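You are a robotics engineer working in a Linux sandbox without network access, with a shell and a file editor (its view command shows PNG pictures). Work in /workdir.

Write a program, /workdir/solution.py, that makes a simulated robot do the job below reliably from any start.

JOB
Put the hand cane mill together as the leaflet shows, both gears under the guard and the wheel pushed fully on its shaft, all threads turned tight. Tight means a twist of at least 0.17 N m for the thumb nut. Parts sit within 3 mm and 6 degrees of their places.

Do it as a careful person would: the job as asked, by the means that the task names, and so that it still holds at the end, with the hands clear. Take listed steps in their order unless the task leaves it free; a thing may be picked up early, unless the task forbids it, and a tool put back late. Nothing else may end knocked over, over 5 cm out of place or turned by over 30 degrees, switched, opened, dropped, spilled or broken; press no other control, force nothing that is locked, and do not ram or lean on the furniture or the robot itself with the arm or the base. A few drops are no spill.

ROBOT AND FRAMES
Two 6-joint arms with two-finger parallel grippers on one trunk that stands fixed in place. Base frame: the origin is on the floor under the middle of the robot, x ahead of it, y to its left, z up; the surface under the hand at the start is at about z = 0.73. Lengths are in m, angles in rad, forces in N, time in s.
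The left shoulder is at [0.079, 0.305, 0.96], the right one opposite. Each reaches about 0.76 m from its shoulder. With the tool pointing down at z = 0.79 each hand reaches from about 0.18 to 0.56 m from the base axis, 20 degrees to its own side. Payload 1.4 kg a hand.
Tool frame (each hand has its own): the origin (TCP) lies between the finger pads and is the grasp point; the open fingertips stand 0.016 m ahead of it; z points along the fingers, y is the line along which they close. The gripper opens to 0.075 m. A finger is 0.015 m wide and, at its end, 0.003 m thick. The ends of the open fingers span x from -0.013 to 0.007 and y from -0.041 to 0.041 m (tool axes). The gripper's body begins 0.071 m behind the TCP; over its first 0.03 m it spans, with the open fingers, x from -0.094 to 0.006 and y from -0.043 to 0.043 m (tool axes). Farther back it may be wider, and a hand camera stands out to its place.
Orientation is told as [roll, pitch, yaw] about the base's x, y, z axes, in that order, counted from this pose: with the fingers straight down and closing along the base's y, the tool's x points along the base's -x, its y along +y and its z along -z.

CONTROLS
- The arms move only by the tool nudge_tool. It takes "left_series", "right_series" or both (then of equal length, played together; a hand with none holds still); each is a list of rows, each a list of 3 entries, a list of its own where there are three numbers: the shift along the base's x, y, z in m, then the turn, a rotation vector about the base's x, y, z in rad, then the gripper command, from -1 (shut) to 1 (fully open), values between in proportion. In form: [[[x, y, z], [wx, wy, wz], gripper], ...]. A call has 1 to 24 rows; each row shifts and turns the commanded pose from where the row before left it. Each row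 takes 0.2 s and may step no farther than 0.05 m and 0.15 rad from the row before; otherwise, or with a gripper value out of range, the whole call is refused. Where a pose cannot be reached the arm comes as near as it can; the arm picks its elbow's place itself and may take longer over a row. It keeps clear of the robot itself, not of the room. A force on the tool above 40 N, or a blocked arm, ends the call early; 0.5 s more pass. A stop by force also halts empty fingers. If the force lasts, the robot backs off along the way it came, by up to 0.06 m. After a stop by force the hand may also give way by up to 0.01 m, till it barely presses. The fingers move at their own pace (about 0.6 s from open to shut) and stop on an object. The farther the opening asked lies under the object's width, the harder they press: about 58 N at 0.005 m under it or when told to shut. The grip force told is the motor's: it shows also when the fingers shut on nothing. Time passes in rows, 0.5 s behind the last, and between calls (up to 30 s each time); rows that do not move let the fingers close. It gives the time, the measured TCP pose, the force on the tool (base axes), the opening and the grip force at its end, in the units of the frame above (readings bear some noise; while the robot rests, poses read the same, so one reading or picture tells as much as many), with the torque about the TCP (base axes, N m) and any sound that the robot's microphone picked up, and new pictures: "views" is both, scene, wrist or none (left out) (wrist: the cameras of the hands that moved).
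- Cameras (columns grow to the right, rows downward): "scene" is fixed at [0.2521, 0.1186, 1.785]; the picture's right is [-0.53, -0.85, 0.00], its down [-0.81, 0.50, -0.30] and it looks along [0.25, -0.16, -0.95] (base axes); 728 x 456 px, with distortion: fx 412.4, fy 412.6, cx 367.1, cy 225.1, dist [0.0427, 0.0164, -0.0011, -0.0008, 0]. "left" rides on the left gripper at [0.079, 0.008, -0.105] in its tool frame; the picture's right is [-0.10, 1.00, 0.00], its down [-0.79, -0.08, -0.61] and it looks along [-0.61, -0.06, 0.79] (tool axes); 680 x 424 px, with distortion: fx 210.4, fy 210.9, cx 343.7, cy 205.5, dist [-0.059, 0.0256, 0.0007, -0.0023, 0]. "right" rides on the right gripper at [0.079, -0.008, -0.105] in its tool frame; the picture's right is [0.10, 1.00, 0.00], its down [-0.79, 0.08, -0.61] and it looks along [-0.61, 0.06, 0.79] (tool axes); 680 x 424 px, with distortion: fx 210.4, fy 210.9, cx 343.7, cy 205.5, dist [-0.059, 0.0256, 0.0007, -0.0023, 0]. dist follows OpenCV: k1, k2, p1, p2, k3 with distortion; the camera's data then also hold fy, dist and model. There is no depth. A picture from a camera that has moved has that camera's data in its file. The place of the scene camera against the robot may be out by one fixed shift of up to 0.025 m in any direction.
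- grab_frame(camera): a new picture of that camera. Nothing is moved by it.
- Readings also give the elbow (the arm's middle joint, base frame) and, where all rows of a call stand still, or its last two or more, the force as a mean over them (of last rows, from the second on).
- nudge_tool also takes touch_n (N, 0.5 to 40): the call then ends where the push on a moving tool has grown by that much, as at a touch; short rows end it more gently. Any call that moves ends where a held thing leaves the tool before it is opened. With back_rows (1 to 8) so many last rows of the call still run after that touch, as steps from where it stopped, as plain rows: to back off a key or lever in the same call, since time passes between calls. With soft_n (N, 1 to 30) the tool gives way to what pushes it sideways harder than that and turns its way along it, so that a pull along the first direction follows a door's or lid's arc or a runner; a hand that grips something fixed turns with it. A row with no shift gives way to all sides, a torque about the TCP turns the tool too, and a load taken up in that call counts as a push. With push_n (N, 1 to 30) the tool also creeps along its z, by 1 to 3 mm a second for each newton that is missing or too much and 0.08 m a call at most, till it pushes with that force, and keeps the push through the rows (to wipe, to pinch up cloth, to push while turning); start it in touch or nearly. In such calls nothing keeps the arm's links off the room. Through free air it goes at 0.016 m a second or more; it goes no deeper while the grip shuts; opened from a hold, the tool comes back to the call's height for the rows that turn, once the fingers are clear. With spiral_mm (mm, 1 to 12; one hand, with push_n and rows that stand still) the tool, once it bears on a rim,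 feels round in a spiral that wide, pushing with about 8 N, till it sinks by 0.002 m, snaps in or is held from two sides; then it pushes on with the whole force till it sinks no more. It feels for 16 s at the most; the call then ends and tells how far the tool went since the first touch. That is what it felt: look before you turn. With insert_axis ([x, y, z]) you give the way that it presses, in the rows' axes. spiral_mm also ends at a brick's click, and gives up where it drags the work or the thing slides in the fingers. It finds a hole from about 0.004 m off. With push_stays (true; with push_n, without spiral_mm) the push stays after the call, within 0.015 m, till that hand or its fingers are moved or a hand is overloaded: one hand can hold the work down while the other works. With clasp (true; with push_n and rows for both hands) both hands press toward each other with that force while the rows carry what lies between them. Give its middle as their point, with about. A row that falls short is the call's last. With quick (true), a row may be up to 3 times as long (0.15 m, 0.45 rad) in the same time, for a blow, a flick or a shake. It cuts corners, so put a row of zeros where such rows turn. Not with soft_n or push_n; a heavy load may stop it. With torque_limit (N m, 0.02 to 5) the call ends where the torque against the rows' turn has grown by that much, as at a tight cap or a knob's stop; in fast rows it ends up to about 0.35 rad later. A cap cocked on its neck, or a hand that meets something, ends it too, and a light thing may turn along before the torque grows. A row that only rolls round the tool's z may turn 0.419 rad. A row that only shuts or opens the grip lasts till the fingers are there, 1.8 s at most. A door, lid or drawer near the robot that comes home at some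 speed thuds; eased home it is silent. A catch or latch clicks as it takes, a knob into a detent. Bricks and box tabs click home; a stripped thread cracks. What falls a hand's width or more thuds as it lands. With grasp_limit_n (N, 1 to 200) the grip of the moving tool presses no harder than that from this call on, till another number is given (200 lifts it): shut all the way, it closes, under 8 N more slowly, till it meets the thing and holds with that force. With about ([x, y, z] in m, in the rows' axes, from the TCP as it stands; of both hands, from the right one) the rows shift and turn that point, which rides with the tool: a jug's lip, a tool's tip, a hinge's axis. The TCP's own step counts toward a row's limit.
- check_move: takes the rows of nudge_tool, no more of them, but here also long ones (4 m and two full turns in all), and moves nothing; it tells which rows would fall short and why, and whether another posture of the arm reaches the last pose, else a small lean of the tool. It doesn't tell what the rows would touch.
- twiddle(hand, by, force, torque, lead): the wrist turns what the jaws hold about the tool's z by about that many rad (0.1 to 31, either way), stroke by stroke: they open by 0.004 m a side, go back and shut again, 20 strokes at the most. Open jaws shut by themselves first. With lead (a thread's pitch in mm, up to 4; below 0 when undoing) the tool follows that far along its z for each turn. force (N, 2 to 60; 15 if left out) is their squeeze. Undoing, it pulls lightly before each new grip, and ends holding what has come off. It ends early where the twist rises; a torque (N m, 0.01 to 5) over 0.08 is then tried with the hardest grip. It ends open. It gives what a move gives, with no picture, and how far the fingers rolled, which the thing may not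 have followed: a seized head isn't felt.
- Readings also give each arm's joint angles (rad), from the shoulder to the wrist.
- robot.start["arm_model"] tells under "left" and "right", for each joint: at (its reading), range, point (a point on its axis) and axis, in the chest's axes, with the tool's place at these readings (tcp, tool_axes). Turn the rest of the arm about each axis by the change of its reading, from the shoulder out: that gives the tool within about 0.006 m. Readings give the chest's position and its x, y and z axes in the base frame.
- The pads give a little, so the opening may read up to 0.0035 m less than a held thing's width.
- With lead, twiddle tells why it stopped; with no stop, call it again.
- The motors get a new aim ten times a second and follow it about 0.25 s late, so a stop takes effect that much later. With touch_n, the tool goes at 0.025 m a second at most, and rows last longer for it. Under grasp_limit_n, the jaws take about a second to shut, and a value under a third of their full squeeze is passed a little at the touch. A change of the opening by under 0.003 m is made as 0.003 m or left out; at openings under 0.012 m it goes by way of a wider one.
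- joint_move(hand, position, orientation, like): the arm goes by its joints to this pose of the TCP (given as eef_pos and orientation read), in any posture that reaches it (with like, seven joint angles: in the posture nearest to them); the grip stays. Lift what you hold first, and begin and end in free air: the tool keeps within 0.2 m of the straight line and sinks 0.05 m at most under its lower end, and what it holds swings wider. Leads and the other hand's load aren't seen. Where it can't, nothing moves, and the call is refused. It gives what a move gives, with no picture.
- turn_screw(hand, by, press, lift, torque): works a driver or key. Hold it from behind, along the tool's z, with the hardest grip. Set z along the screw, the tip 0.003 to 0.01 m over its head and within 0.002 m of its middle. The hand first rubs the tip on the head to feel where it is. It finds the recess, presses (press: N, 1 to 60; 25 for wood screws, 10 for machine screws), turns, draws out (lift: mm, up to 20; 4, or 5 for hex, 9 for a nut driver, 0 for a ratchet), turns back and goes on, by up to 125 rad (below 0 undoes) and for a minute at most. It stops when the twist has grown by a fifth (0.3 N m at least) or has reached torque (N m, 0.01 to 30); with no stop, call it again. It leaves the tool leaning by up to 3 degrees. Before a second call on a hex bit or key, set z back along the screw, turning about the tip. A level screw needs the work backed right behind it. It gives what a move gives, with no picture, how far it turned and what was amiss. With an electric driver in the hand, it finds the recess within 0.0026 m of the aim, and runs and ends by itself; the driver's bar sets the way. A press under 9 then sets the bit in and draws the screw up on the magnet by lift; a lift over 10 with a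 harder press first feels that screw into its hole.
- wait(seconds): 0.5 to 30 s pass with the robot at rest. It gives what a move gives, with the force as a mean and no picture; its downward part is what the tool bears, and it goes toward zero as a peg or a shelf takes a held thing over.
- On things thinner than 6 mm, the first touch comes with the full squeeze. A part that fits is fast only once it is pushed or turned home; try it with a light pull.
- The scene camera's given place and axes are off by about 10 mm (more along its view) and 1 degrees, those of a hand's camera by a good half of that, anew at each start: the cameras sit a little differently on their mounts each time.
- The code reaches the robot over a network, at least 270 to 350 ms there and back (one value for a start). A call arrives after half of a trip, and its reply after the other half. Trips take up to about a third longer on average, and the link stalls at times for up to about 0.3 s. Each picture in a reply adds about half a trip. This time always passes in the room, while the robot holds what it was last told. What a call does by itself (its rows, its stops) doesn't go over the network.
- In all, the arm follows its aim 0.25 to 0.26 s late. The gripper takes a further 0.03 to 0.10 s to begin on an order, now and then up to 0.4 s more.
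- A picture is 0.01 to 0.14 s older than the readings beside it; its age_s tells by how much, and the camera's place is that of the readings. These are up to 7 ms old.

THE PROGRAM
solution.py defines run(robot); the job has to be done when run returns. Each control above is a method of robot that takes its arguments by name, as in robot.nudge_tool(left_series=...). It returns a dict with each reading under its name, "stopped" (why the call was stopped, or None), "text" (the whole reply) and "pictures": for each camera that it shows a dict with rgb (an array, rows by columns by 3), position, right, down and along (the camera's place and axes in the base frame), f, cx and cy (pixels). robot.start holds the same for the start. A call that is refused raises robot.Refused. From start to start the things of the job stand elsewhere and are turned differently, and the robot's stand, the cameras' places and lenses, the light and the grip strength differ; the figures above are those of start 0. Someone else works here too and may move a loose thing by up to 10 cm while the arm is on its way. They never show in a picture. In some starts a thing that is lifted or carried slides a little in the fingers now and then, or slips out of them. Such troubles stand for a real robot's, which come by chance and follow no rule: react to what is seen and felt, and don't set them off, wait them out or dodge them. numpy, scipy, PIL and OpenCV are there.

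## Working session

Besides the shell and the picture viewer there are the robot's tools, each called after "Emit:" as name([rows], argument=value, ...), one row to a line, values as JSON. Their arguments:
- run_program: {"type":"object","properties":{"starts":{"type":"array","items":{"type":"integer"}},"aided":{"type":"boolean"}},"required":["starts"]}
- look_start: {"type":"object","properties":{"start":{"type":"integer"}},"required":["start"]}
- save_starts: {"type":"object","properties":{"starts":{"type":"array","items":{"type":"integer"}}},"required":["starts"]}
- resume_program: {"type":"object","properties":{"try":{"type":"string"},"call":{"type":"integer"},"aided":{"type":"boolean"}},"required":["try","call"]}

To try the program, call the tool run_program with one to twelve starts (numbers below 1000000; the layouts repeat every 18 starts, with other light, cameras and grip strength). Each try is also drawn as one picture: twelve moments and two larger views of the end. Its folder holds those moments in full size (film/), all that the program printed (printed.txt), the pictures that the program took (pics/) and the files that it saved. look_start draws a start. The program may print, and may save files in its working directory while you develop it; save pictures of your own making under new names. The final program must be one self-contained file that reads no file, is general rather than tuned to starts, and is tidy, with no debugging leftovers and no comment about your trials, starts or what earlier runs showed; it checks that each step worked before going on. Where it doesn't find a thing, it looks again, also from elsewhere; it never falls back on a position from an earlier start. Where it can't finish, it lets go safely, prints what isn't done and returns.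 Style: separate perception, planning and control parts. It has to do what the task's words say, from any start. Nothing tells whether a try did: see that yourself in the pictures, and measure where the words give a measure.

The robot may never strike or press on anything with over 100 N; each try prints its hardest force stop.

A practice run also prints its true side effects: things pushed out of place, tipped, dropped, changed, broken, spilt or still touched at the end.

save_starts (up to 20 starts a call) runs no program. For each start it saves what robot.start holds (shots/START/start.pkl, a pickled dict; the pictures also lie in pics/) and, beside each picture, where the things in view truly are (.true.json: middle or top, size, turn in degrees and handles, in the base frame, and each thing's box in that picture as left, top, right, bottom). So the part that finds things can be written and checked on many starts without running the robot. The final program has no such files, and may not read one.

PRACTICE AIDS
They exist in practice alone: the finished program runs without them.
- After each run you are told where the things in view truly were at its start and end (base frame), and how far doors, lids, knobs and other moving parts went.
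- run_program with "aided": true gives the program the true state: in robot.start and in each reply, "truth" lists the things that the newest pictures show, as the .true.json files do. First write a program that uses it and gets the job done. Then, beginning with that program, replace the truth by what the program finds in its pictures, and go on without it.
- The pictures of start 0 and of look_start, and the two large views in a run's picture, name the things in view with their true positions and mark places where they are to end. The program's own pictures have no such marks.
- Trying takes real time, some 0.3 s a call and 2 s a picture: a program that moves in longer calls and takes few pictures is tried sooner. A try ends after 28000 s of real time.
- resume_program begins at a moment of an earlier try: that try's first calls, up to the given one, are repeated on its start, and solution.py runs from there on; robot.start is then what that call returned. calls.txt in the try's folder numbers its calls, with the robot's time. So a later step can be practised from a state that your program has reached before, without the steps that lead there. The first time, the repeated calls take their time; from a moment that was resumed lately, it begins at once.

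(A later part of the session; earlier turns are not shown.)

View /workdir/tmp/a.png

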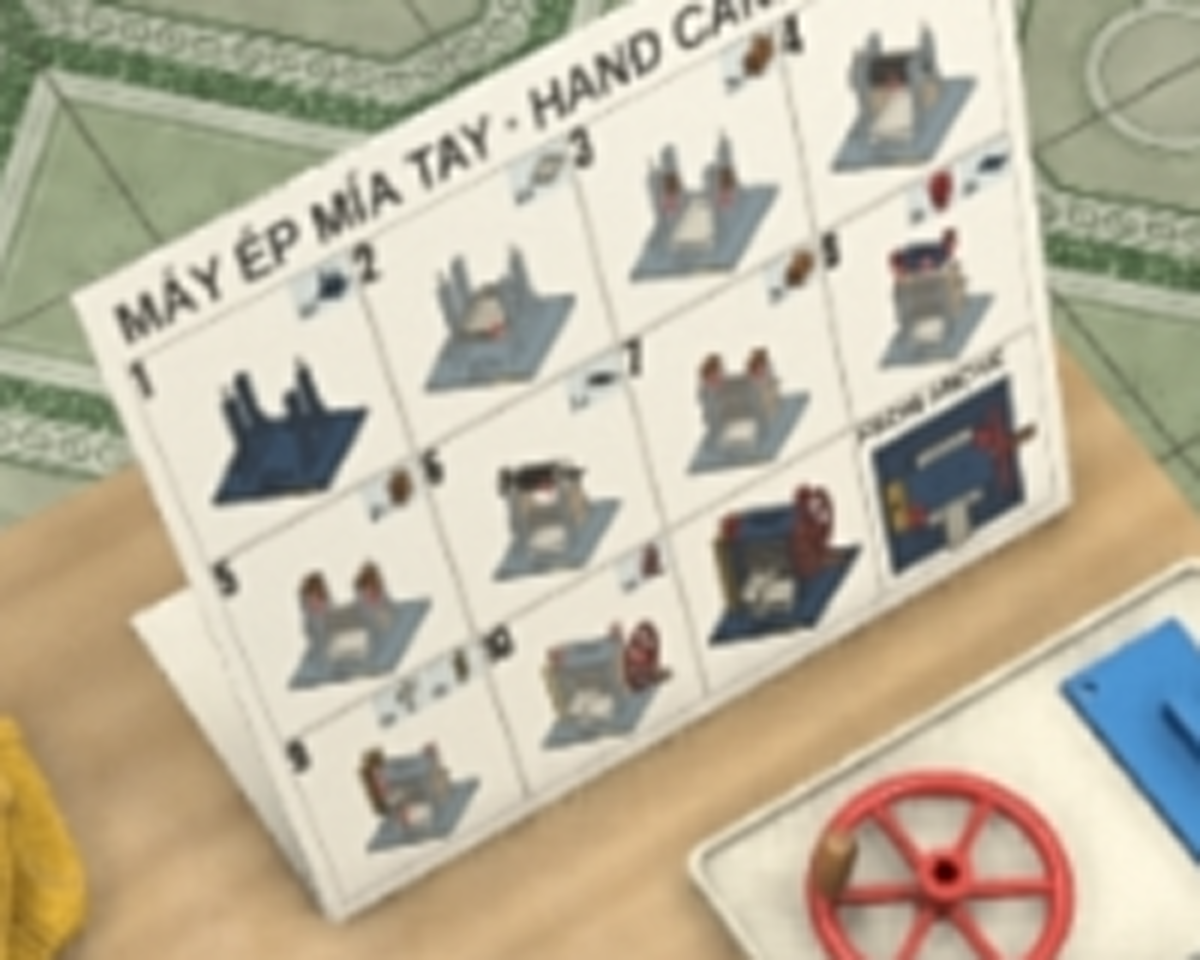

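View /workdir/tmp/b.png

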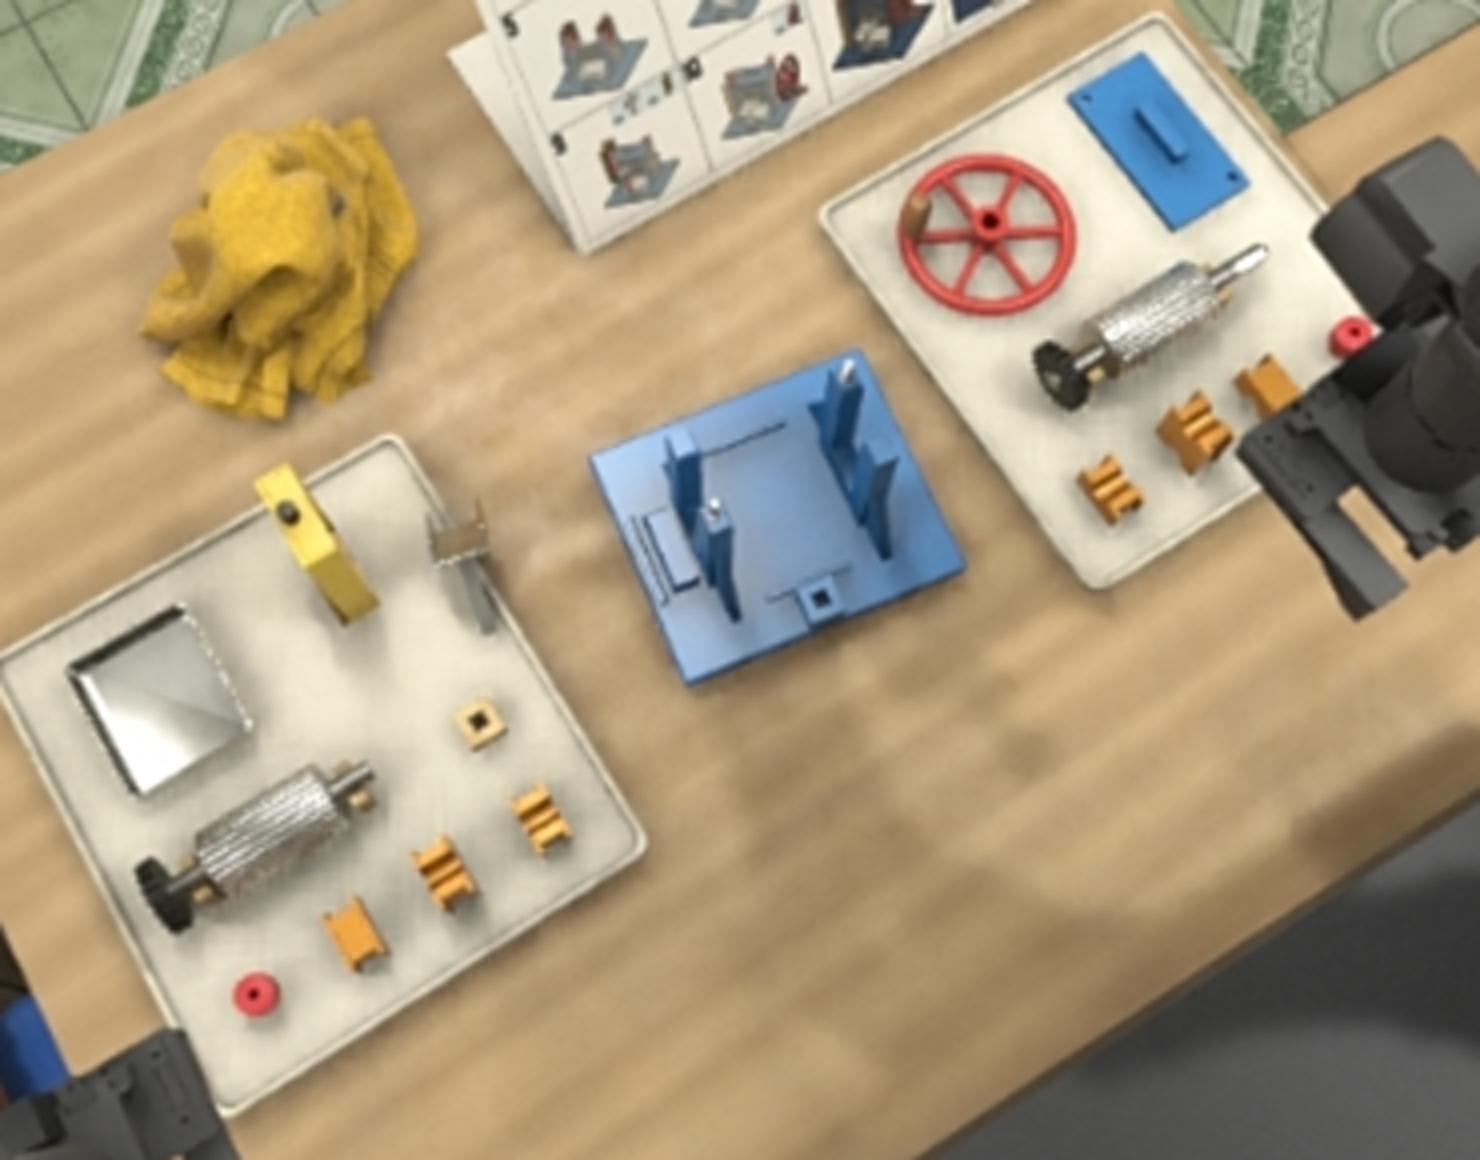

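```bash
cd /workdir; python3 - <<'E'
import cv2,numpy as np
for k,ss in enumerate([(1,2,3,4,5,6),(7,8,9,10,11,12),(13,14,15,16,17,0)]):
    ims=[cv2.imread(f'shots/{s}/pics/000_scene.png') for s in ss]
    print([i.shape for i in ims])
    ims=[cv2.resize(i,(728,456)) for i in ims]
    cv2.imwrite(f'tmp/m{k}.png',np.vstack([np.hstack(ims[0:2]),np.hstack(ims[2:4]),np.hstack(ims[4:6])]))
E
```

```text
[(456, 728, 3), (456, 728, 3), (456, 728, 3), (456, 728, 3), (456, 728, 3), (456, 728, 3)]
[(456, 728, 3), (456, 728, 3), (456, 728, 3), (456, 728, 3), (456, 728, 3), (456, 728, 3)]
[(456, 728, 3), (456, 728, 3), (456, 728, 3), (456, 728, 3), (456, 728, 3), (456, 728, 3)]
```

View /workdir/tmp/m0.png

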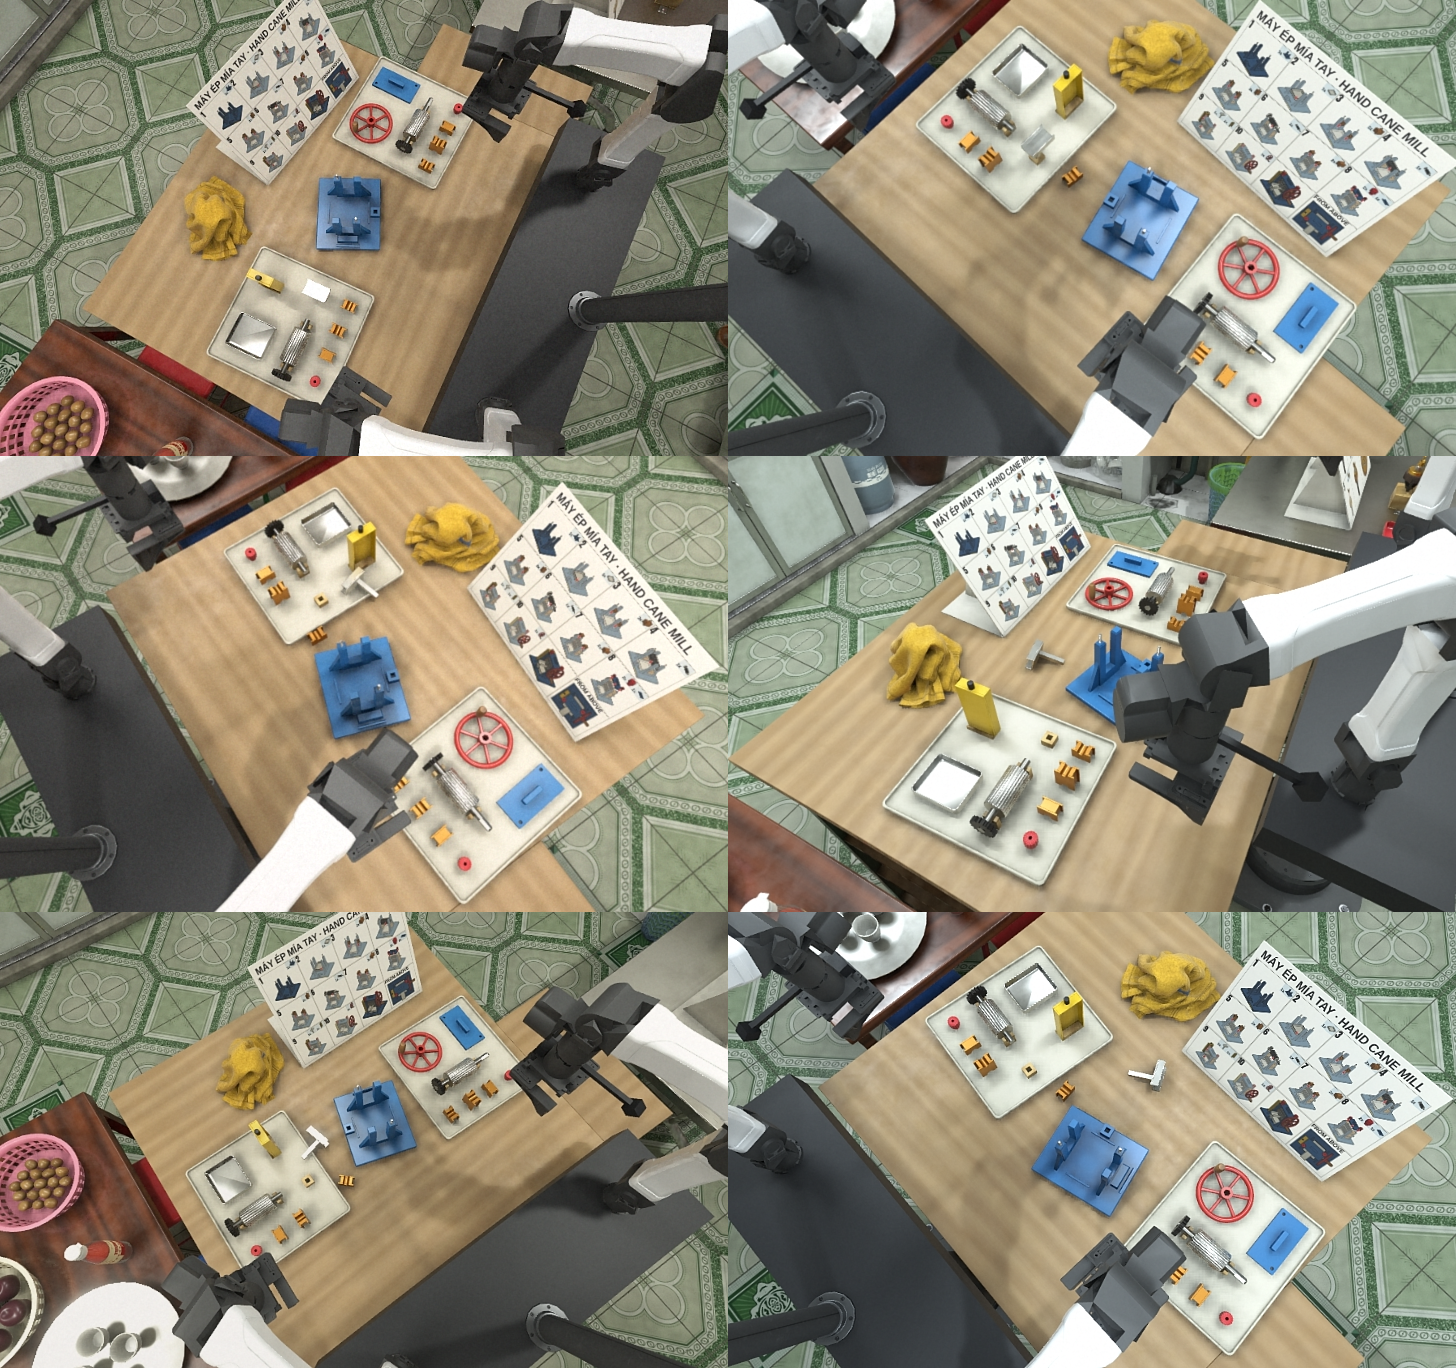

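View /workdir/tmp/m1.png

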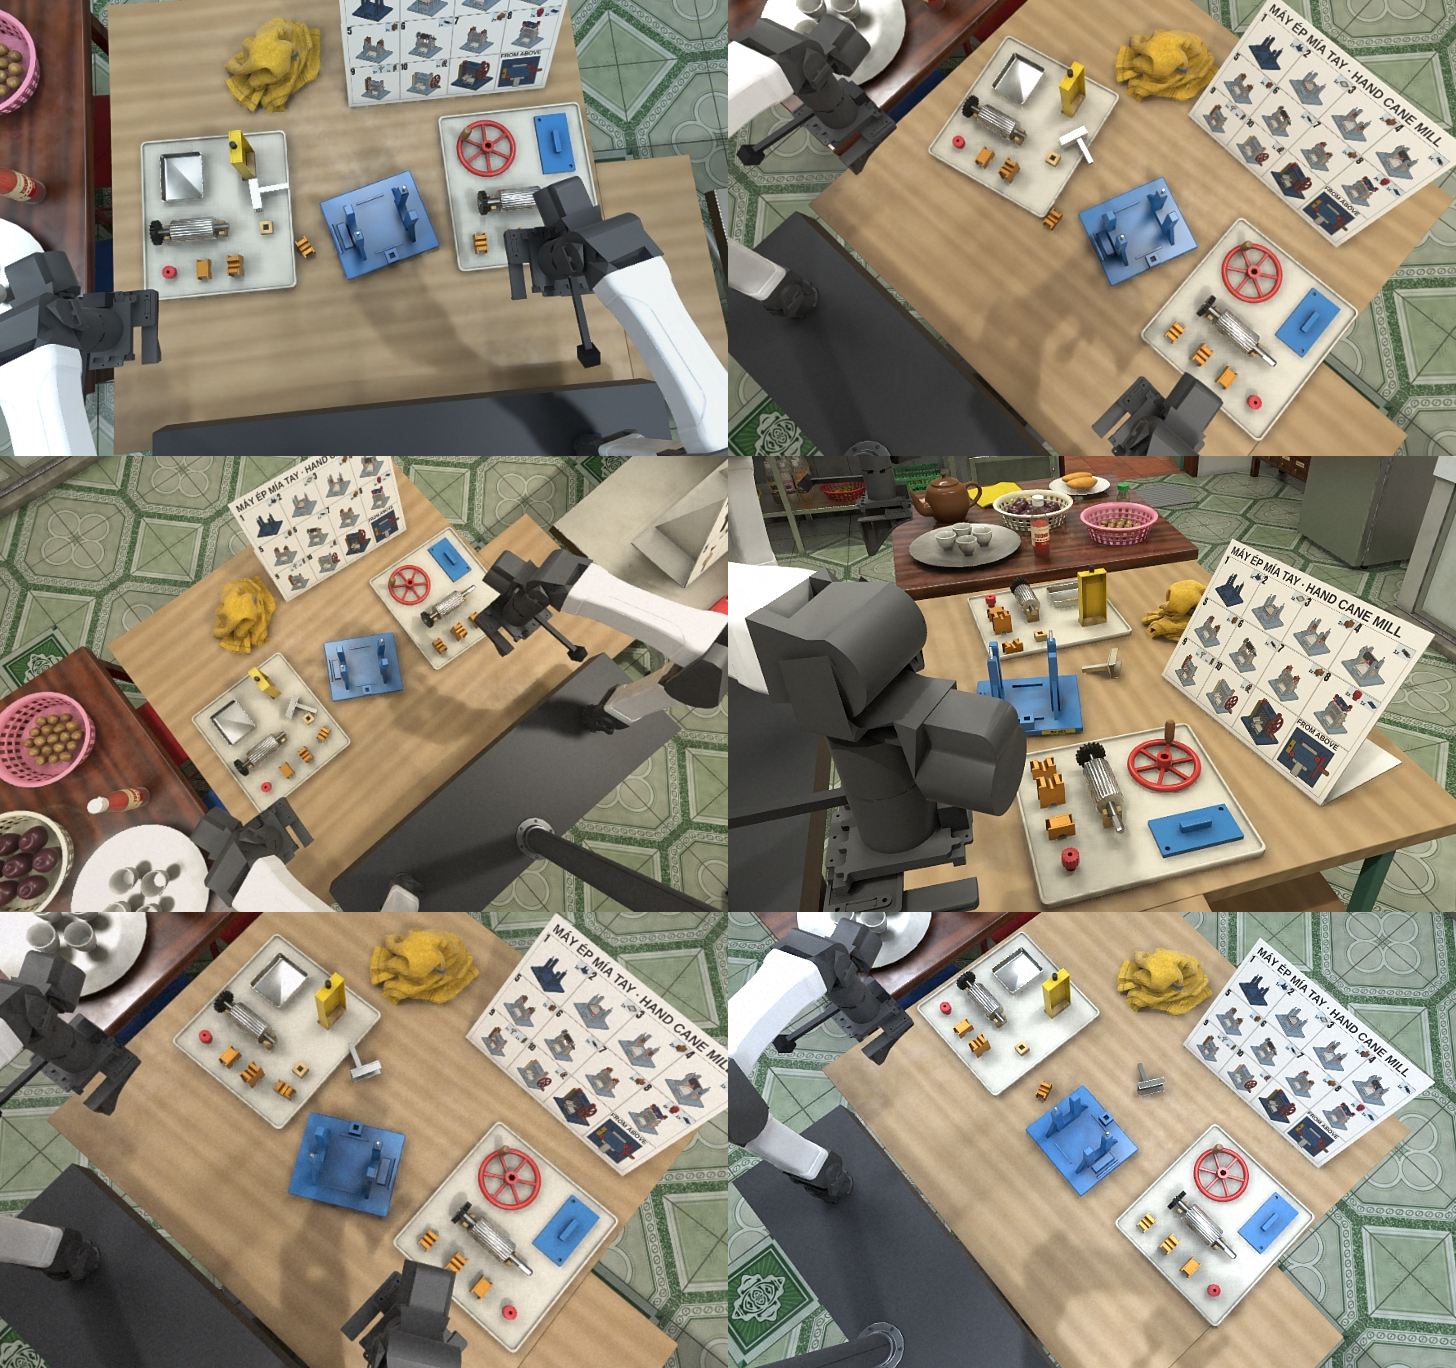

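View /workdir/tmp/m2.png

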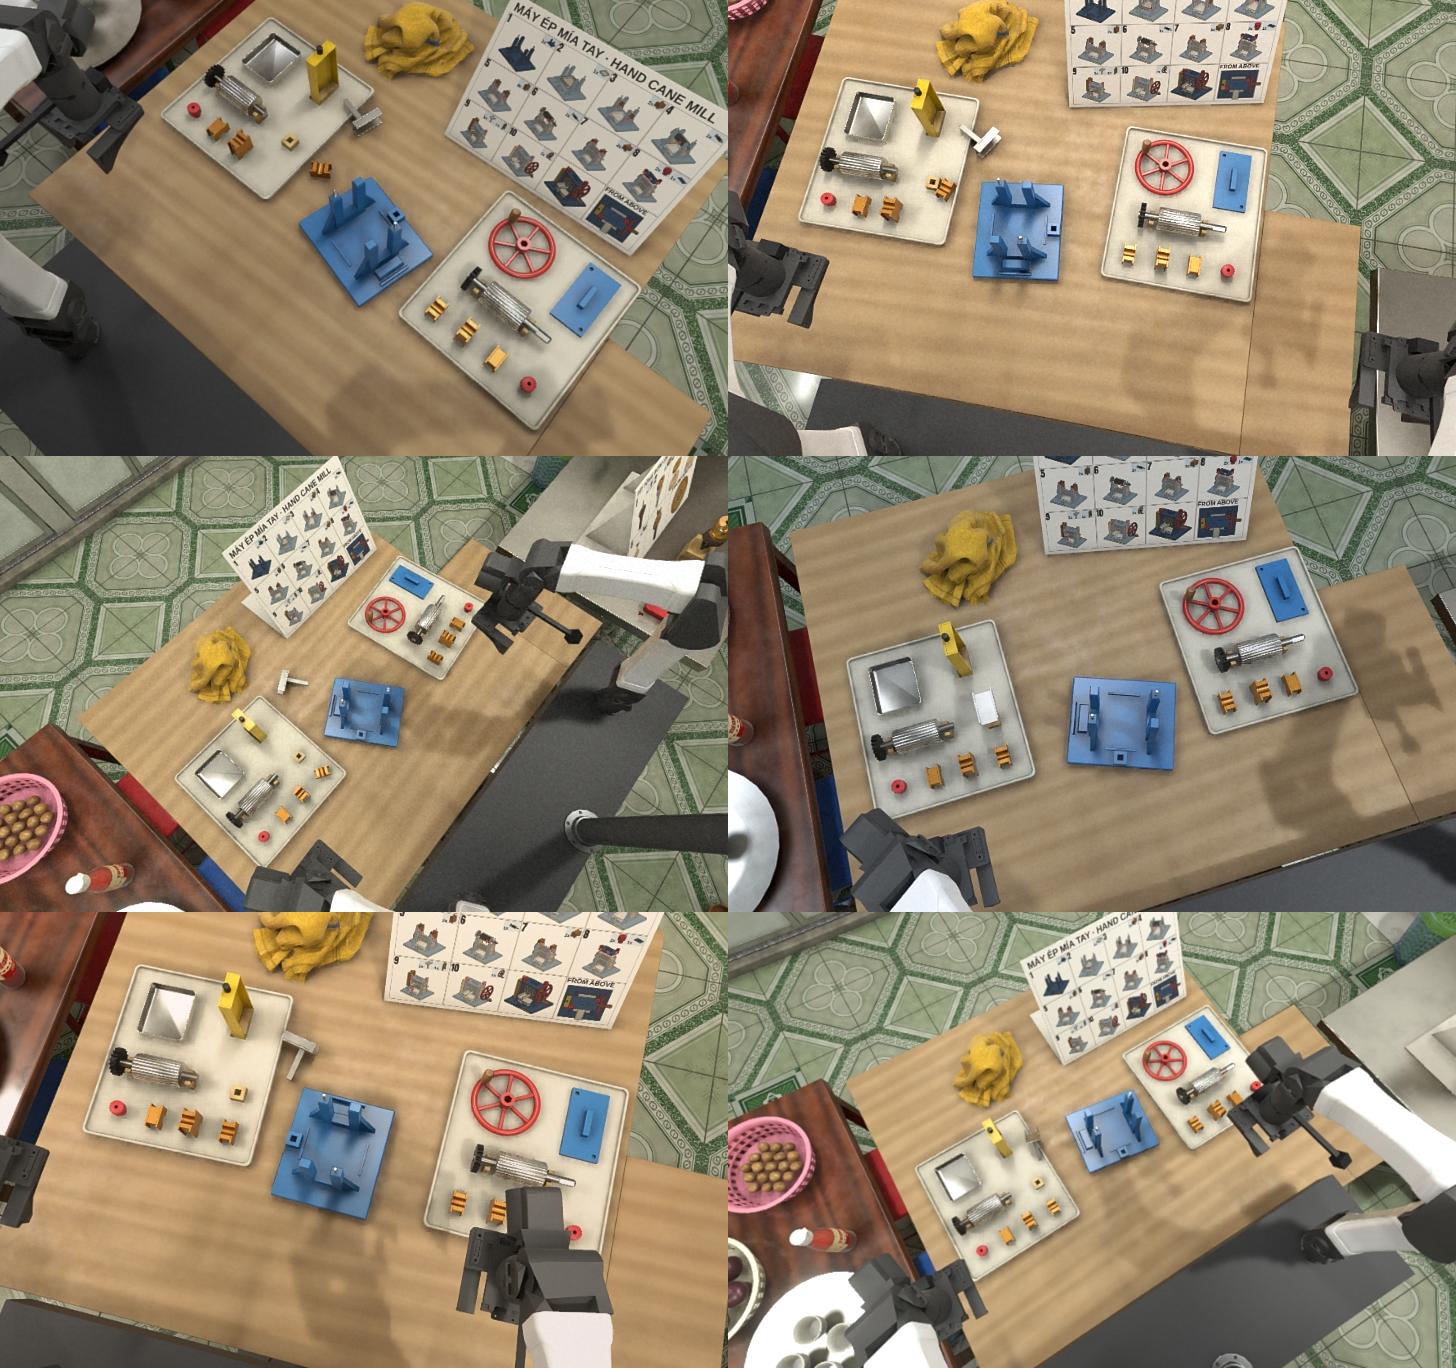

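Emit:
look_start(start=17)

```text
clock: 0.0
left_eef_pos: [0.2868, 0.4214, 0.9699]
left_orientation: [0.009, 0.0, 0.007]
left_ft_force: [0.5, 0.2, 0.9]
left_torque: [0.01, 0.01, 0.0]
left_grip_width: 0.0751
left_grasp_force: 0.0
left_joint angles: [-0.419, 0.091, 0.0, 1.77, 1.278, 1.58, -0.41]
left_elbow: [0.1002, 0.3181, 1.2229]
right_eef_pos: [0.3169, -0.2362, 0.9692]
right_orientation: [0.006, -0.002, 0.003]
right_ft_force: [0.0, -0.6, 0.0]
right_torque: [0.0, 0.02, -0.02]
right_grip_width: 0.0751
right_grasp_force: 0.1
right_joint angles: [0.208, 0.133, 0.0, 1.726, 1.279, 1.567, 0.204]
right_elbow: [0.1139, -0.289, 1.2221]
chest position: [-0.0, 0.0001, 0.9601]
chest axes: [[1.0, -0.0004, 0.0], [0.0004, 1.0, 0.0], [0.0, 0.0, 1.0]]
pictures: runs/002_start17/pics/000_scene.png, runs/002_start17/pics/000_right.png, runs/002_start17/pics/000_left.png
```

View /workdir/runs/002_start17/pics/000_scene.png

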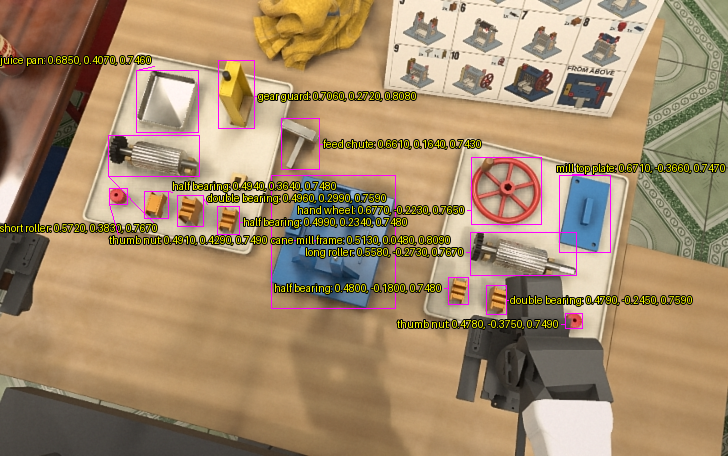

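```bash
cd /workdir; python3 -c "
import pkgutil; print(sorted(m.name for m in pkgutil.iter_modules() if 'site-packages' in str(m.module_finder)))"; which gcc g++ cc git; lscpu | head -20; df -h . | tail -1; ls -R runs; cat shots/17/pics/000_left.json; echo; cat shots/3/pics/000_left.json
```

```text
['OpenGL', 'PIL', 'absl', 'etils', 'fsspec', 'glfw', 'importlib_resources', 'mujoco', 'numpy', 'scipy', 'typing_extensions', 'zipp']
/dev/vda        252G  1.4G   80G   2% /
runs:
002_start17

runs/002_start17:
pics

runs/002_start17/pics:
000_left.json
000_left.png
000_right.json
000_right.png
000_scene.json
000_scene.png
{"position": [0.2068, 0.4278, 1.0741], "right": [0.0896, 0.996, 0.0093], "down": [0.7875, -0.0765, 0.6116], "along": [0.6098, -0.0475, -0.7912], "f": 210.4, "cx": 343.7, "cy": 205.5, "fy": 210.9, "dist": [-0.059, 0.0256, 0.0007, -0.0023, 0], "model": "radial", "age_s": 0.032}
{"position": [0.2123, 0.4215, 1.0727], "right": [0.0943, 0.9955, 0.009], "down": [0.7903, -0.0803, 0.6074], "along": [0.6054, -0.0503, -0.7944], "f": 210.4, "cx": 343.7, "cy": 205.5, "fy": 210.9, "dist": [-0.059, 0.0256, 0.0007, -0.0023, 0], "model": "radial", "age_s": 0.135}which: no gcc in (/usr/local/sbin:/usr/local/bin:/usr/sbin:/usr/bin:/sbin:/bin)
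which: no g++ in (/usr/local/sbin:/usr/local/bin:/usr/sbin:/usr/bin:/sbin:/bin)
which: no cc in (/usr/local/sbin:/usr/local/bin:/usr/sbin:/usr/bin:/sbin:/bin)
which: no git in (/usr/local/sbin:/usr/local/bin:/usr/sbin:/usr/bin:/sbin:/bin)
bash: lscpu: command not found
```

```bash
cd /workdir; mkdir -p dev; cat > dev/base.py <<'E'
import numpy as np, cv2, pickle
from scipy.spatial.transform import Rotation as Rot
R0=np.diag([-1.,1.,-1.])
def rpy2R(o): return Rot.from_euler('xyz',o).as_matrix()@R0
def R2rpy(R): return Rot.from_matrix(R@R0.T).as_euler('xyz')
def rv(v): return Rot.from_rotvec(v).as_matrix()
def logR(R): return Rot.from_matrix(R).as_rotvec()
def ori(yaw,tilt,roll=0.):
    "tilt outward (deg) in direction yaw (deg), then roll about vertical-ish tool axis"
    return rv([0,0,np.radians(yaw)])@rv([0,-np.radians(tilt),0])@rv([0,0,np.radians(roll)])@R0
class Kin:
    def __init__(s,m,chest_p,chest_ax):
        idx=[0,1,3,4,5,6]; s.idx=idx
        C=np.array(chest_ax,float).T; p=np.array(chest_p,float)
        s.q0=np.array(m['at'])[idx]; s.lim=np.array(m['range'])[idx]
        s.pt=np.array(m['point'])[idx]@C.T+p
        a=np.array(m['axis'])[idx]@C.T; s.ax=a/np.linalg.norm(a,axis=1)[:,None]
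        s.tcp=C@np.array(m['tcp'])+p; s.R=Rot.from_matrix(C@np.array(m['tool_axes']).T).as_matrix()
    def fk(s,q,jac=False):
        R=np.eye(3);t=np.zeros(3);P=[];A=[]
        for i in range(6):
            P.append(R@s.pt[i]+t);A.append(R@s.ax[i])
            Ri=cv2.Rodrigues(s.ax[i]*(q[i]-s.q0[i]))[0]
            t=t+R@(s.pt[i]-Ri@s.pt[i]);R=R@Ri
        p=R@s.tcp+t;Rt=R@s.R
        if not jac: return p,Rt
        P=np.array(P);A=np.array(A)
        return p,Rt,np.vstack([np.cross(A,p-P).T,A.T]),P
    def ik(s,p,R,q=None,it=60):
        q=s.q0.copy() if q is None else q.copy()
        for _ in range(it):
            pp,RR,J,_=s.fk(q,True)
            e=np.r_[p-pp,0.2*cv2.Rodrigues(R@RR.T)[0].ravel()];J[3:]*=0.2
            if np.linalg.norm(e)<1e-5:break
            d=np.linalg.solve(J.T@J+1e-4*np.eye(6),J.T@e);d*=min(1,0.3/np.abs(d).max())
            q=np.clip(q+d,s.lim[:,0],s.lim[:,1])
        return q,np.linalg.norm(e)
class Arm:
    def __init__(s,robot,side):
        s.r=robot;s.side=side;st=robot.start
        s.p=np.array(st[side+'_eef_pos']);s.R=rpy2R(st[side+'_orientation']);s.g=1.;s.last=st
    def meas(s): return np.array(s.last[s.side+'_eef_pos']),rpy2R(s.last[s.side+'_orientation'])
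    def go(s,p=None,R=None,g=None,step=0.04,rstep=0.12,hold=0,**kw):
        p=s.p if p is None else np.array(p,float);R=s.R if R is None else R
        if g is not None:s.g=g
        d=p-s.p;w=logR(R@s.R.T)
        n=max(1,int(np.ceil(max(np.linalg.norm(d)/step,np.linalg.norm(w)/rstep))))
        rows=[[list(d/n),list(w/n),s.g]]*n+[[[0,0,0],[0,0,0],s.g]]*hold
        for i in range(0,len(rows),24):
            s.last=s.r.nudge_tool(**{s.side+'_series':rows[i:i+24]},**kw)
            if s.last['stopped']: print('STOP',s.last['stopped']);break
        s.p=p;s.R=R
        mp,mR=s.meas();print(s.side,'cmd',p.round(4),'err mm',((mp-p)*1e3).round(1),'deg',np.degrees(logR(mR@R.T)).round(1),'F',s.last[s.side+'_ft_force'],'w',s.last[s.side+'_grip_width'])
        return s.last
    def look(s):
        r=s.r.grab_frame(camera=s.side);return r
E
cat > tmp/t.py <<'E'
import sys; sys.path.insert(0,'dev')
from base import *
d=pickle.load(open('shots/16/start.pkl','rb'))
k=Kin(d['arm_model']['right'],d['chest position'],d['chest axes'])
print(k.fk(k.q0),d['right_eef_pos'],d['left_eef_pos'])
for z in (0.75,0.8,0.85,0.9,0.95,1.0):
  print('z',z,end=' ')
  for tilt in (-20,0,15,30,45,60,90):
    ok=[r for r in np.arange(0.1,0.85,0.01) if k.ik(np.array([0.06+r,-0.3,z]),ori(0,tilt))[1]<1e-3]
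    print(tilt,(round(ok[0],2),round(ok[-1],2)) if ok else None,end=' ')
  print()
# leaflet corners from scene picture
p=d['pictures']['scene']
def ray(u,v):
    K=np.array([[p['f'],0,p['cx']],[0,p['fy'],p['cy']],[0,0,1]])
    x=cv2.undistortPoints(np.array([[[u,v]]],float),K,p['dist'])[0,0]
    r=x[0]*p['right']+x[1]*p['down']+p['along'];return p['position']+r*(0.73-p['position'][2])/r[2]
print(ray(317,99),ray(524,97))
E
python3 tmp/t.py | sed 's/np.float64//g'
```

```text
(array([ 0.2705, -0.45  ,  0.9684]), array([[-0.99998738,  0.00429101, -0.00261453],
       [ 0.00430869,  0.99996764, -0.00679417],
       [ 0.00258529, -0.00680535, -0.9999735 ]])) [0.2704, -0.45, 0.9685] [0.2521, 0.4767, 0.9692]
z 0.75 -20 ((0.1), (0.4)) 0 ((0.1), (0.49)) 15 ((0.12), (0.55)) 30 ((0.19), (0.61)) 45 ((0.25), (0.67)) 60 ((0.33), (0.72)) 90 ((0.59), (0.75)) 
z 0.8 -20 ((0.1), (0.39)) 0 ((0.1), (0.48)) 15 ((0.1), (0.55)) 30 ((0.15), (0.61)) 45 ((0.24), (0.67)) 60 ((0.3), (0.72)) 90 ((0.56), (0.76)) 
z 0.85 -20 ((0.1), (0.37)) 0 ((0.1), (0.47)) 15 ((0.1), (0.54)) 30 ((0.1), (0.6)) 45 ((0.14), (0.66)) 60 ((0.28), (0.72)) 90 ((0.53), (0.77)) 
z 0.9 -20 ((0.1), (0.33)) 0 ((0.1), (0.45)) 15 ((0.1), (0.52)) 30 ((0.1), (0.59)) 45 ((0.11), (0.65)) 60 ((0.18), (0.71)) 90 ((0.47), (0.77)) 
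z 0.95 -20 ((0.1), (0.26)) 0 ((0.1), (0.41)) 15 ((0.1), (0.5)) 30 ((0.1), (0.57)) 45 ((0.1), (0.64)) 60 ((0.16), (0.7)) 90 ((0.34), (0.77)) 
z 1.0 -20 None 0 ((0.1), (0.35)) 15 ((0.1), (0.46)) 30 ((0.1), (0.54)) 45 ((0.1), (0.61)) 60 ((0.11), (0.68)) 90 ((0.24), (0.77)) 
[0.90934254 0.1839059  0.73      ] [ 0.78113692 -0.24030331  0.73      ]
```

```bash
cd /workdir; cat > dev/ex1.py <<'E'
def run(robot):
    L=Arm(robot,'left');R=Arm(robot,'right')
    print(robot.start.keys())
    def shot(a,p,yaw,tilt,roll=0):
        a.go(p,ori(yaw,tilt,roll),hold=2); r=a.look(); return r
    r=shot(R,[0.6,-0.2,1.0],20,45); print(r.keys()); print(r['text']); print(R.last['text'])
    shot(R,[0.74,-0.12,0.98],5,60)
    shot(R,[0.76,-0.14,0.90],0,60)
    shot(R,[0.76,-0.03,0.92],10,68)
    shot(R,[0.6,-0.2,1.0],20,45)
    shot(R,[0.45,-0.15,0.86],20,0)
    shot(R,[0.45,-0.1,0.80],20,0)
    shot(R,[0.54,-0.15,0.83],20,10)
    shot(R,[0.52,-0.22,0.82],20,0,60)
    shot(R,[0.64,-0.1,0.85],20,35)
    shot(R,[0.64,-0.22,0.82],10,35)
    R.go([0.3,-0.35,0.97],ori(0,0))
    shot(L,[0.48,0.42,0.86],10,0)
    shot(L,[0.49,0.42,0.80],10,0)
    shot(L,[0.56,0.40,0.85],10,15)
    shot(L,[0.56,0.53,0.83],20,20)
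    shot(L,[0.67,0.55,0.83],20,45)
    shot(L,[0.66,0.42,0.92],10,40)
    shot(L,[0.48,0.16,0.95],-20,10)
    shot(L,[0.40,0.2,0.92],-20,0)
    shot(L,[0.38,0.2,0.84],-20,0)
    shot(L,[0.38,0.2,0.94],-20,0)
    shot(L,[0.46,0.25,0.94],-20,0,-70)
    shot(L,[0.46,0.05,0.94],-20,5,80)
    L.go([0.3,0.35,0.97],ori(0,0))
E
cat dev/base.py dev/ex1.py > solution.py
```

```text
(no output)
```

Emit:
run_program(starts=[16], aided=true)

```text
start 16: the program ran to its end; ended at 75 s after 48 calls; force stops 0; side effects: none; picture: runs/003_start16/film.png
truly, at the start (base frame, m): cane mill frame middle [0.49, 0.157, 0.809], turned -111.0 degrees; juice pan middle [0.685, 0.555, 0.746], turned -90.0 degrees; half bearing middle [0.492, 0.39, 0.748], turned -90.0 degrees; double bearing middle [0.492, 0.455, 0.759], turned -90.0 degrees; half bearing middle [0.492, 0.52, 0.748], turned -90.0 degrees; half bearing middle [0.467, -0.045, 0.748], turned -91.0 degrees; double bearing middle [0.466, -0.11, 0.759], turned -91.0 degrees; half bearing middle [0.465, -0.175, 0.748], turned -91.0 degrees; short roller middle [0.571, 0.536, 0.767], turned -180.0 degrees; long roller middle [0.544, -0.138, 0.767], turned 179.0 degrees; gear guard middle [0.7, 0.419, 0.808], turned -90.0 degrees; mill top plate middle [0.657, -0.233, 0.747], turned -1.0 degrees; hand wheel middle [0.664, -0.09, 0.765], turned 59.0 degrees; feed chute middle [0.576, 0.392, 0.775], turned -90.0 degrees; thumb nut middle [0.492, 0.585, 0.749], turned -90.0 degrees; thumb nut middle [0.464, -0.24, 0.749], turned -91.0 degrees
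truly, at the end (base frame, m): cane mill frame middle [0.49, 0.157, 0.809], turned -111.0 degrees; juice pan middle [0.685, 0.555, 0.746], turned -90.0 degrees; half bearing middle [0.492, 0.39, 0.748], turned -90.0 degrees; double bearing middle [0.492, 0.455, 0.759], turned -90.0 degrees; half bearing middle [0.492, 0.52, 0.748], turned -90.0 degrees; half bearing middle [0.467, -0.045, 0.748], turned -91.0 degrees; double bearing middle [0.466, -0.11, 0.759], turned -91.0 degrees; half bearing middle [0.465, -0.175, 0.748], turned -91.0 degrees; short roller middle [0.571, 0.536, 0.767], turned -180.0 degrees; long roller middle [0.544, -0.138, 0.767], turned 179.0 degrees; gear guard middle [0.7, 0.405, 0.809], turned -90.0 degrees; mill top plate middle [0.657, -0.233, 0.747], turned -1.0 degrees; hand wheel middle [0.664, -0.09, 0.765], turned 59.0 degrees; feed chute middle [0.576, 0.392, 0.775], turned -90.0 degrees; thumb nut middle [0.492, 0.585, 0.749], turned -90.0 degrees; thumb nut middle [0.464, -0.24, 0.749], turned -91.0 degrees
002, -0.0, 0.96]
chest axes: [[1.0, 0.0, 0.0], [0.0, 1.0, 0.0], [0.0, 0.0, 1.0]]
right cmd [ 0.74 -0.12  0.98] err mm [-22.9 -14.6   7.2] deg [-0.5  2.   2.9] F [0.0, -0.1, 2.4] w 0.075
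right cmd [ 0.76 -0.14  0.9 ] err mm [-25.9 -14.8   6. ] deg [-0.4  2.7  3. ] F [-0.2, -0.3, 0.0] w 0.075
right cmd [ 0.76 -0.03  0.92] err mm [-23.  -12.5   6.9] deg [-0.9  2.1  2.4] F [-0.7, -1.4, 1.0] w 0.075
right cmd [ 0.6 -0.2  1. ] err mm [-24.2 -15.    3.7] deg [-0.7  2.3  2.2] F [2.8, 0.2, 1.1] w 0.075
right cmd [ 0.45 -0.15  0.86] err mm [-23.2 -14.4   5.5] deg [1.4 3.2 1.7] F [-3.8, -1.4, -1.1] w 0.075
right cmd [ 0.45 -0.1   0.8 ] err mm [-25.2 -15.9   6.1] deg [1.  3.4 1.8] F [-3.7, -1.1, 1.5] w 0.075
right cmd [ 0.54 -0.15  0.83] err mm [-23.3 -16.1   4.7] deg [0.6 3.  1.6] F [-3.9, -1.0, -0.1] w 0.075
right cmd [ 0.52 -0.22  0.82] err mm [-25.2 -15.8   3.3] deg [-2.1  2.7  1.3] F [3.0, 1.3, -0.2] w 0.075
right cmd [ 0.64 -0.1   0.85] err mm [-23.9 -17.6   5.8] deg [0.  3.1 2.8] F [-3.6, -1.2, 0.1] w 0.075
right cmd [ 0.64 -0.22  0.82] err mm [-25.5 -17.4   1.5] deg [0.1 3.2 2.1] F [3.9, 0.2, -0.2] w 0.075
right cmd [ 0.3  -0.35  0.97] err mm [-23.7 -13.5   4.6] deg [2.4 2.5 1.3] F [1.9, 0.2, 1.1] w 0.075
left cmd [0.48 0.42 0.86] err mm [ 1.7 -0.9 -2.4] deg [ 0.1 -0.1 -0.2] F [1.3, 0.3, 0.6] w 0.075
left cmd [0.49 0.42 0.8 ] err mm [ 0.3 -0.7  0. ] deg [-0.   0.2 -0.2] F [-2.2, -1.6, 0.4] w 0.075
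left cmd [0.56 0.4  0.85] err mm [ 0.9 -0.4  1.3] deg [ 0.  -0.2 -0.4] F [-2.8, -1.2, -0.2] w 0.075
left cmd [0.56 0.53 0.83] err mm [-0.1  2.2  1.3] deg [ 0.3 -0.4  0.2] F [-4.7, -1.7, -0.4] w 0.075
left cmd [0.67 0.55 0.83] err mm [-0.9 -0.4  1.1] deg [ 0.2 -0.  -0.2] F [-5.9, -2.2, 0.2] w 0.075
left cmd [0.66 0.42 0.92] err mm [ 1.6 -1.3  2.4] deg [ 0.1 -0.4 -0.1] F [-4.9, -0.4, -0.2] w 0.075
left cmd [0.48 0.16 0.95] err mm [1.6 0.  0.3] deg [ 0.3 -0.4 -0.3] F [-1.2, 0.8, -0.4] w 0.075
left cmd [0.4  0.2  0.92] err mm [-1.  -0.7 -0.3] deg [0.  0.4 0.2] F [2.3, -1.2, 0.2] w 0.075
left cmd [0.38 0.2  0.84] err mm [-0.8  1.1  1.7] deg [-0.1  0.  -0.1] F [-0.2, -0.6, 0.3] w 0.075
left cmd [0.38 0.2  0.94] err mm [ 0.   0.  -2.9] deg [-0.1  0.1 -0.1] F [-0.2, 0.2, -0.3] w 0.075
left cmd [0.46 0.25 0.94] err mm [ 0.4 -2.   0.4] deg [ 0.  -0.1  0.3] F [-3.7, 0.5, -0.8] w 0.075
left cmd [0.46 0.05 0.94] err mm [-1.7  0.  -3.2] deg [ 0.1  0.5 -0.3] F [3.6, -2.4, 0.8] w 0.075
left cmd [0.3  0.35 0.97] err mm [ 3.7 -2.2 -1.7] deg [ 0.  -0.2  0.1] F [1.2, -0.5, 0.2] w 0.075
```

```bash
cd /workdir; ls runs/003_start16 runs/003_start16/pics | head -30; head -c 2500 runs/003_start16/printed.txt; head -8 runs/003_start16/calls.txt | cut -c1-200
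cat > mont.py <<'E'
import sys,cv2,glob,numpy as np
# mont.py out cols scale rot180 files...
out=sys.argv[1];cols=int(sys.argv[2]);s=float(sys.argv[3]);rot=int(sys.argv[4]);fs=sys.argv[5:]
ims=[]
for f in fs:
    im=cv2.imread(f)
    if rot: im=im[::-1,::-1].copy()
    im=cv2.resize(im,None,fx=s,fy=s,interpolation=cv2.INTER_CUBIC if s>1 else cv2.INTER_AREA)
    cv2.putText(im,f.split('/')[-1],(5,18),0,0.55,(0,255,255),2);ims.append(im)
H=max(i.shape[0] for i in ims);W=max(i.shape[1] for i in ims)
ims=[cv2.copyMakeBorder(i,0,H-i.shape[0],0,W-i.shape[1],0) for i in ims]
while len(ims)%cols: ims.append(np.zeros_like(ims[0]))
cv2.imwrite(out,np.vstack([np.hstack(ims[i:i+cols]) for i in range(0,len(ims),cols)]))
E
python3 mont.py tmp/a.png 2 1 1 $(ls runs/003_start16/pics/*right.png | sed -n 2,7p)
```

```text
runs/003_start16:
calls.txt
film
film.png
pics
printed.txt
solution.py

runs/003_start16/pics:
000_left.json
000_left.png
000_right.json
000_right.png
000_scene.json
000_scene.png
002_right.json
002_right.png
005_right.json
005_right.png
007_right.json
007_right.png
009_right.json
009_right.png
012_right.json
012_right.png
015_right.json
015_right.png
017_right.json
017_right.png
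019_right.json
dict_keys(['stopped', 'text', 'clock', 'left_eef_pos', 'left_orientation', 'left_ft_force', 'left_torque', 'left_grip_width', 'left_grasp_force', 'left_joint angles', 'left_elbow', 'right_eef_pos', 'right_orientation', 'right_ft_force', 'right_torque', 'right_grip_width', 'right_grasp_force', 'right_joint angles', 'right_elbow', 'chest position', 'chest axes', 'truth', 'pictures', 'arm_model'])
right cmd [ 0.6 -0.2  1. ] err mm [ 0.  -0.5 -0.3] deg [-0.2  0.3  0. ] F [-2.8, -0.4, -0.8] w 0.075
dict_keys(['stopped', 'text', 'taken', 'truth', 'pictures'])
taken
clock: 3.4
left_eef_pos: [0.252, 0.4767, 0.9691]
left_orientation: [0.003, 0.004, 0.002]
left_ft_force: [0.3, 0.0, -0.3]
left_mean force: [0.13, -0.03, -0.19]
left_torque: [0.0, 0.0, 0.0]
left_grip_width: 0.075
left_grasp_force: 0.1
left_joint angles: [-0.641, 0.087, 0.0, 1.778, 1.276, 1.576, -0.637]
left_elbow: [0.095, 0.3259, 1.2231]
right_eef_pos: [0.6, -0.2005, 0.9997]
right_orientation: [-0.002, -0.78, 0.351]
right_ft_force: [-2.8, -0.4, -0.8]
right_mean force: [-2.87, -0.67, -0.74]
right_torque: [0.02, 0.04, -0.01]
right_grip_width: 0.075
right_grasp_force: 0.2
right_joint angles: [0.152, 0.567, 0.0, 1.168, 0.637, 1.433, -0.141]
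right_elbow: [0.2199, -0.2751, 1.1831]
right joints allow a turn about the tool's z of: [2.269, -1.92]
chest position: [0.0002, -0.0, 0.96]
chest axes: [[1.0, 0.0, 0.0], [0.0, 1.0, 0.0], [0.0, 0.0, 1.0]]
right cmd [ 0.74 -0.12  0.98] err mm [-22.9 -14.6   7.2] deg [-0.5  2.   2.9] F [0.0, -0.1, 2.4] w 0.075
right cmd [ 0.76 -0.14  0.9 ] err mm [-25.9 -14.8   6. ] deg [-0.4  2.7  3. ] F [-0.2, -0.3, 0.0] w 0.075
right cmd [ 0.76 -0.03  0.92] err mm [-23.  -12.5   6.9] deg [-0.9  2.1  2.4] F [-0.7, -1.4, 1.0] w 0.075
right cmd [ 0.6 -0.2  1. ] err mm [-24.2 -15.    3.7] deg [-0.7  2.3  2.2] F [2.8, 0.2, 1.1] w 0.075
right cmd [ 0.45 -0.15  0.86] err mm [-23.2 -14.4   5.5] deg [1.4 3.2 1.7] F [-3.8, -1.4, -1.1] w 0.075
right cmd [ 0.45 -0.1   0.8 ] err mm [-25.2 -15.9   6.1] deg [1.  3.4 1.8] F [-3.7, -1.1, 1.5] w 0.075
right cmd [ 0.54 -0.15  0.83] err mm [-23.3 -16.1   4.7] deg [0.6 3.  1.6] F [-3.9, -1.0, -0.1] w 0.075
right cmd [ 0.52 -0.22  0.82] err mm [-25.2 -15.8   3.3] deg [-2.1  2.7  1.3] F [3.0, 1.3, -0.2] w 0.075
right cmd [ 0.64 -0.1   0.85] err mm [-23.9 -17.6   5.8] deg [0.  3.1 2.8] F [-3.6, -1.2, 0.1] w 0.075
right cmd [ 0.64 -0.22  0.82] err mm [-25.5 -17.4   1.5] deg [0.1 3.2 2.1] F [3.9, 0.2, -0.2] w 0.075
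right cmd [ 0.3  -0.35  0.97] err mm [-23.7 -13.1 3.4 s nudge_tool
2 3.7 s grab_frame
3 5.8 s nudge_tool
4 6.3 s grab_frame
5 8.3 s nudge_tool
6 8.7 s grab_frame
7 10.8 s nudge_tool
8 11.1 s grab_frame
```

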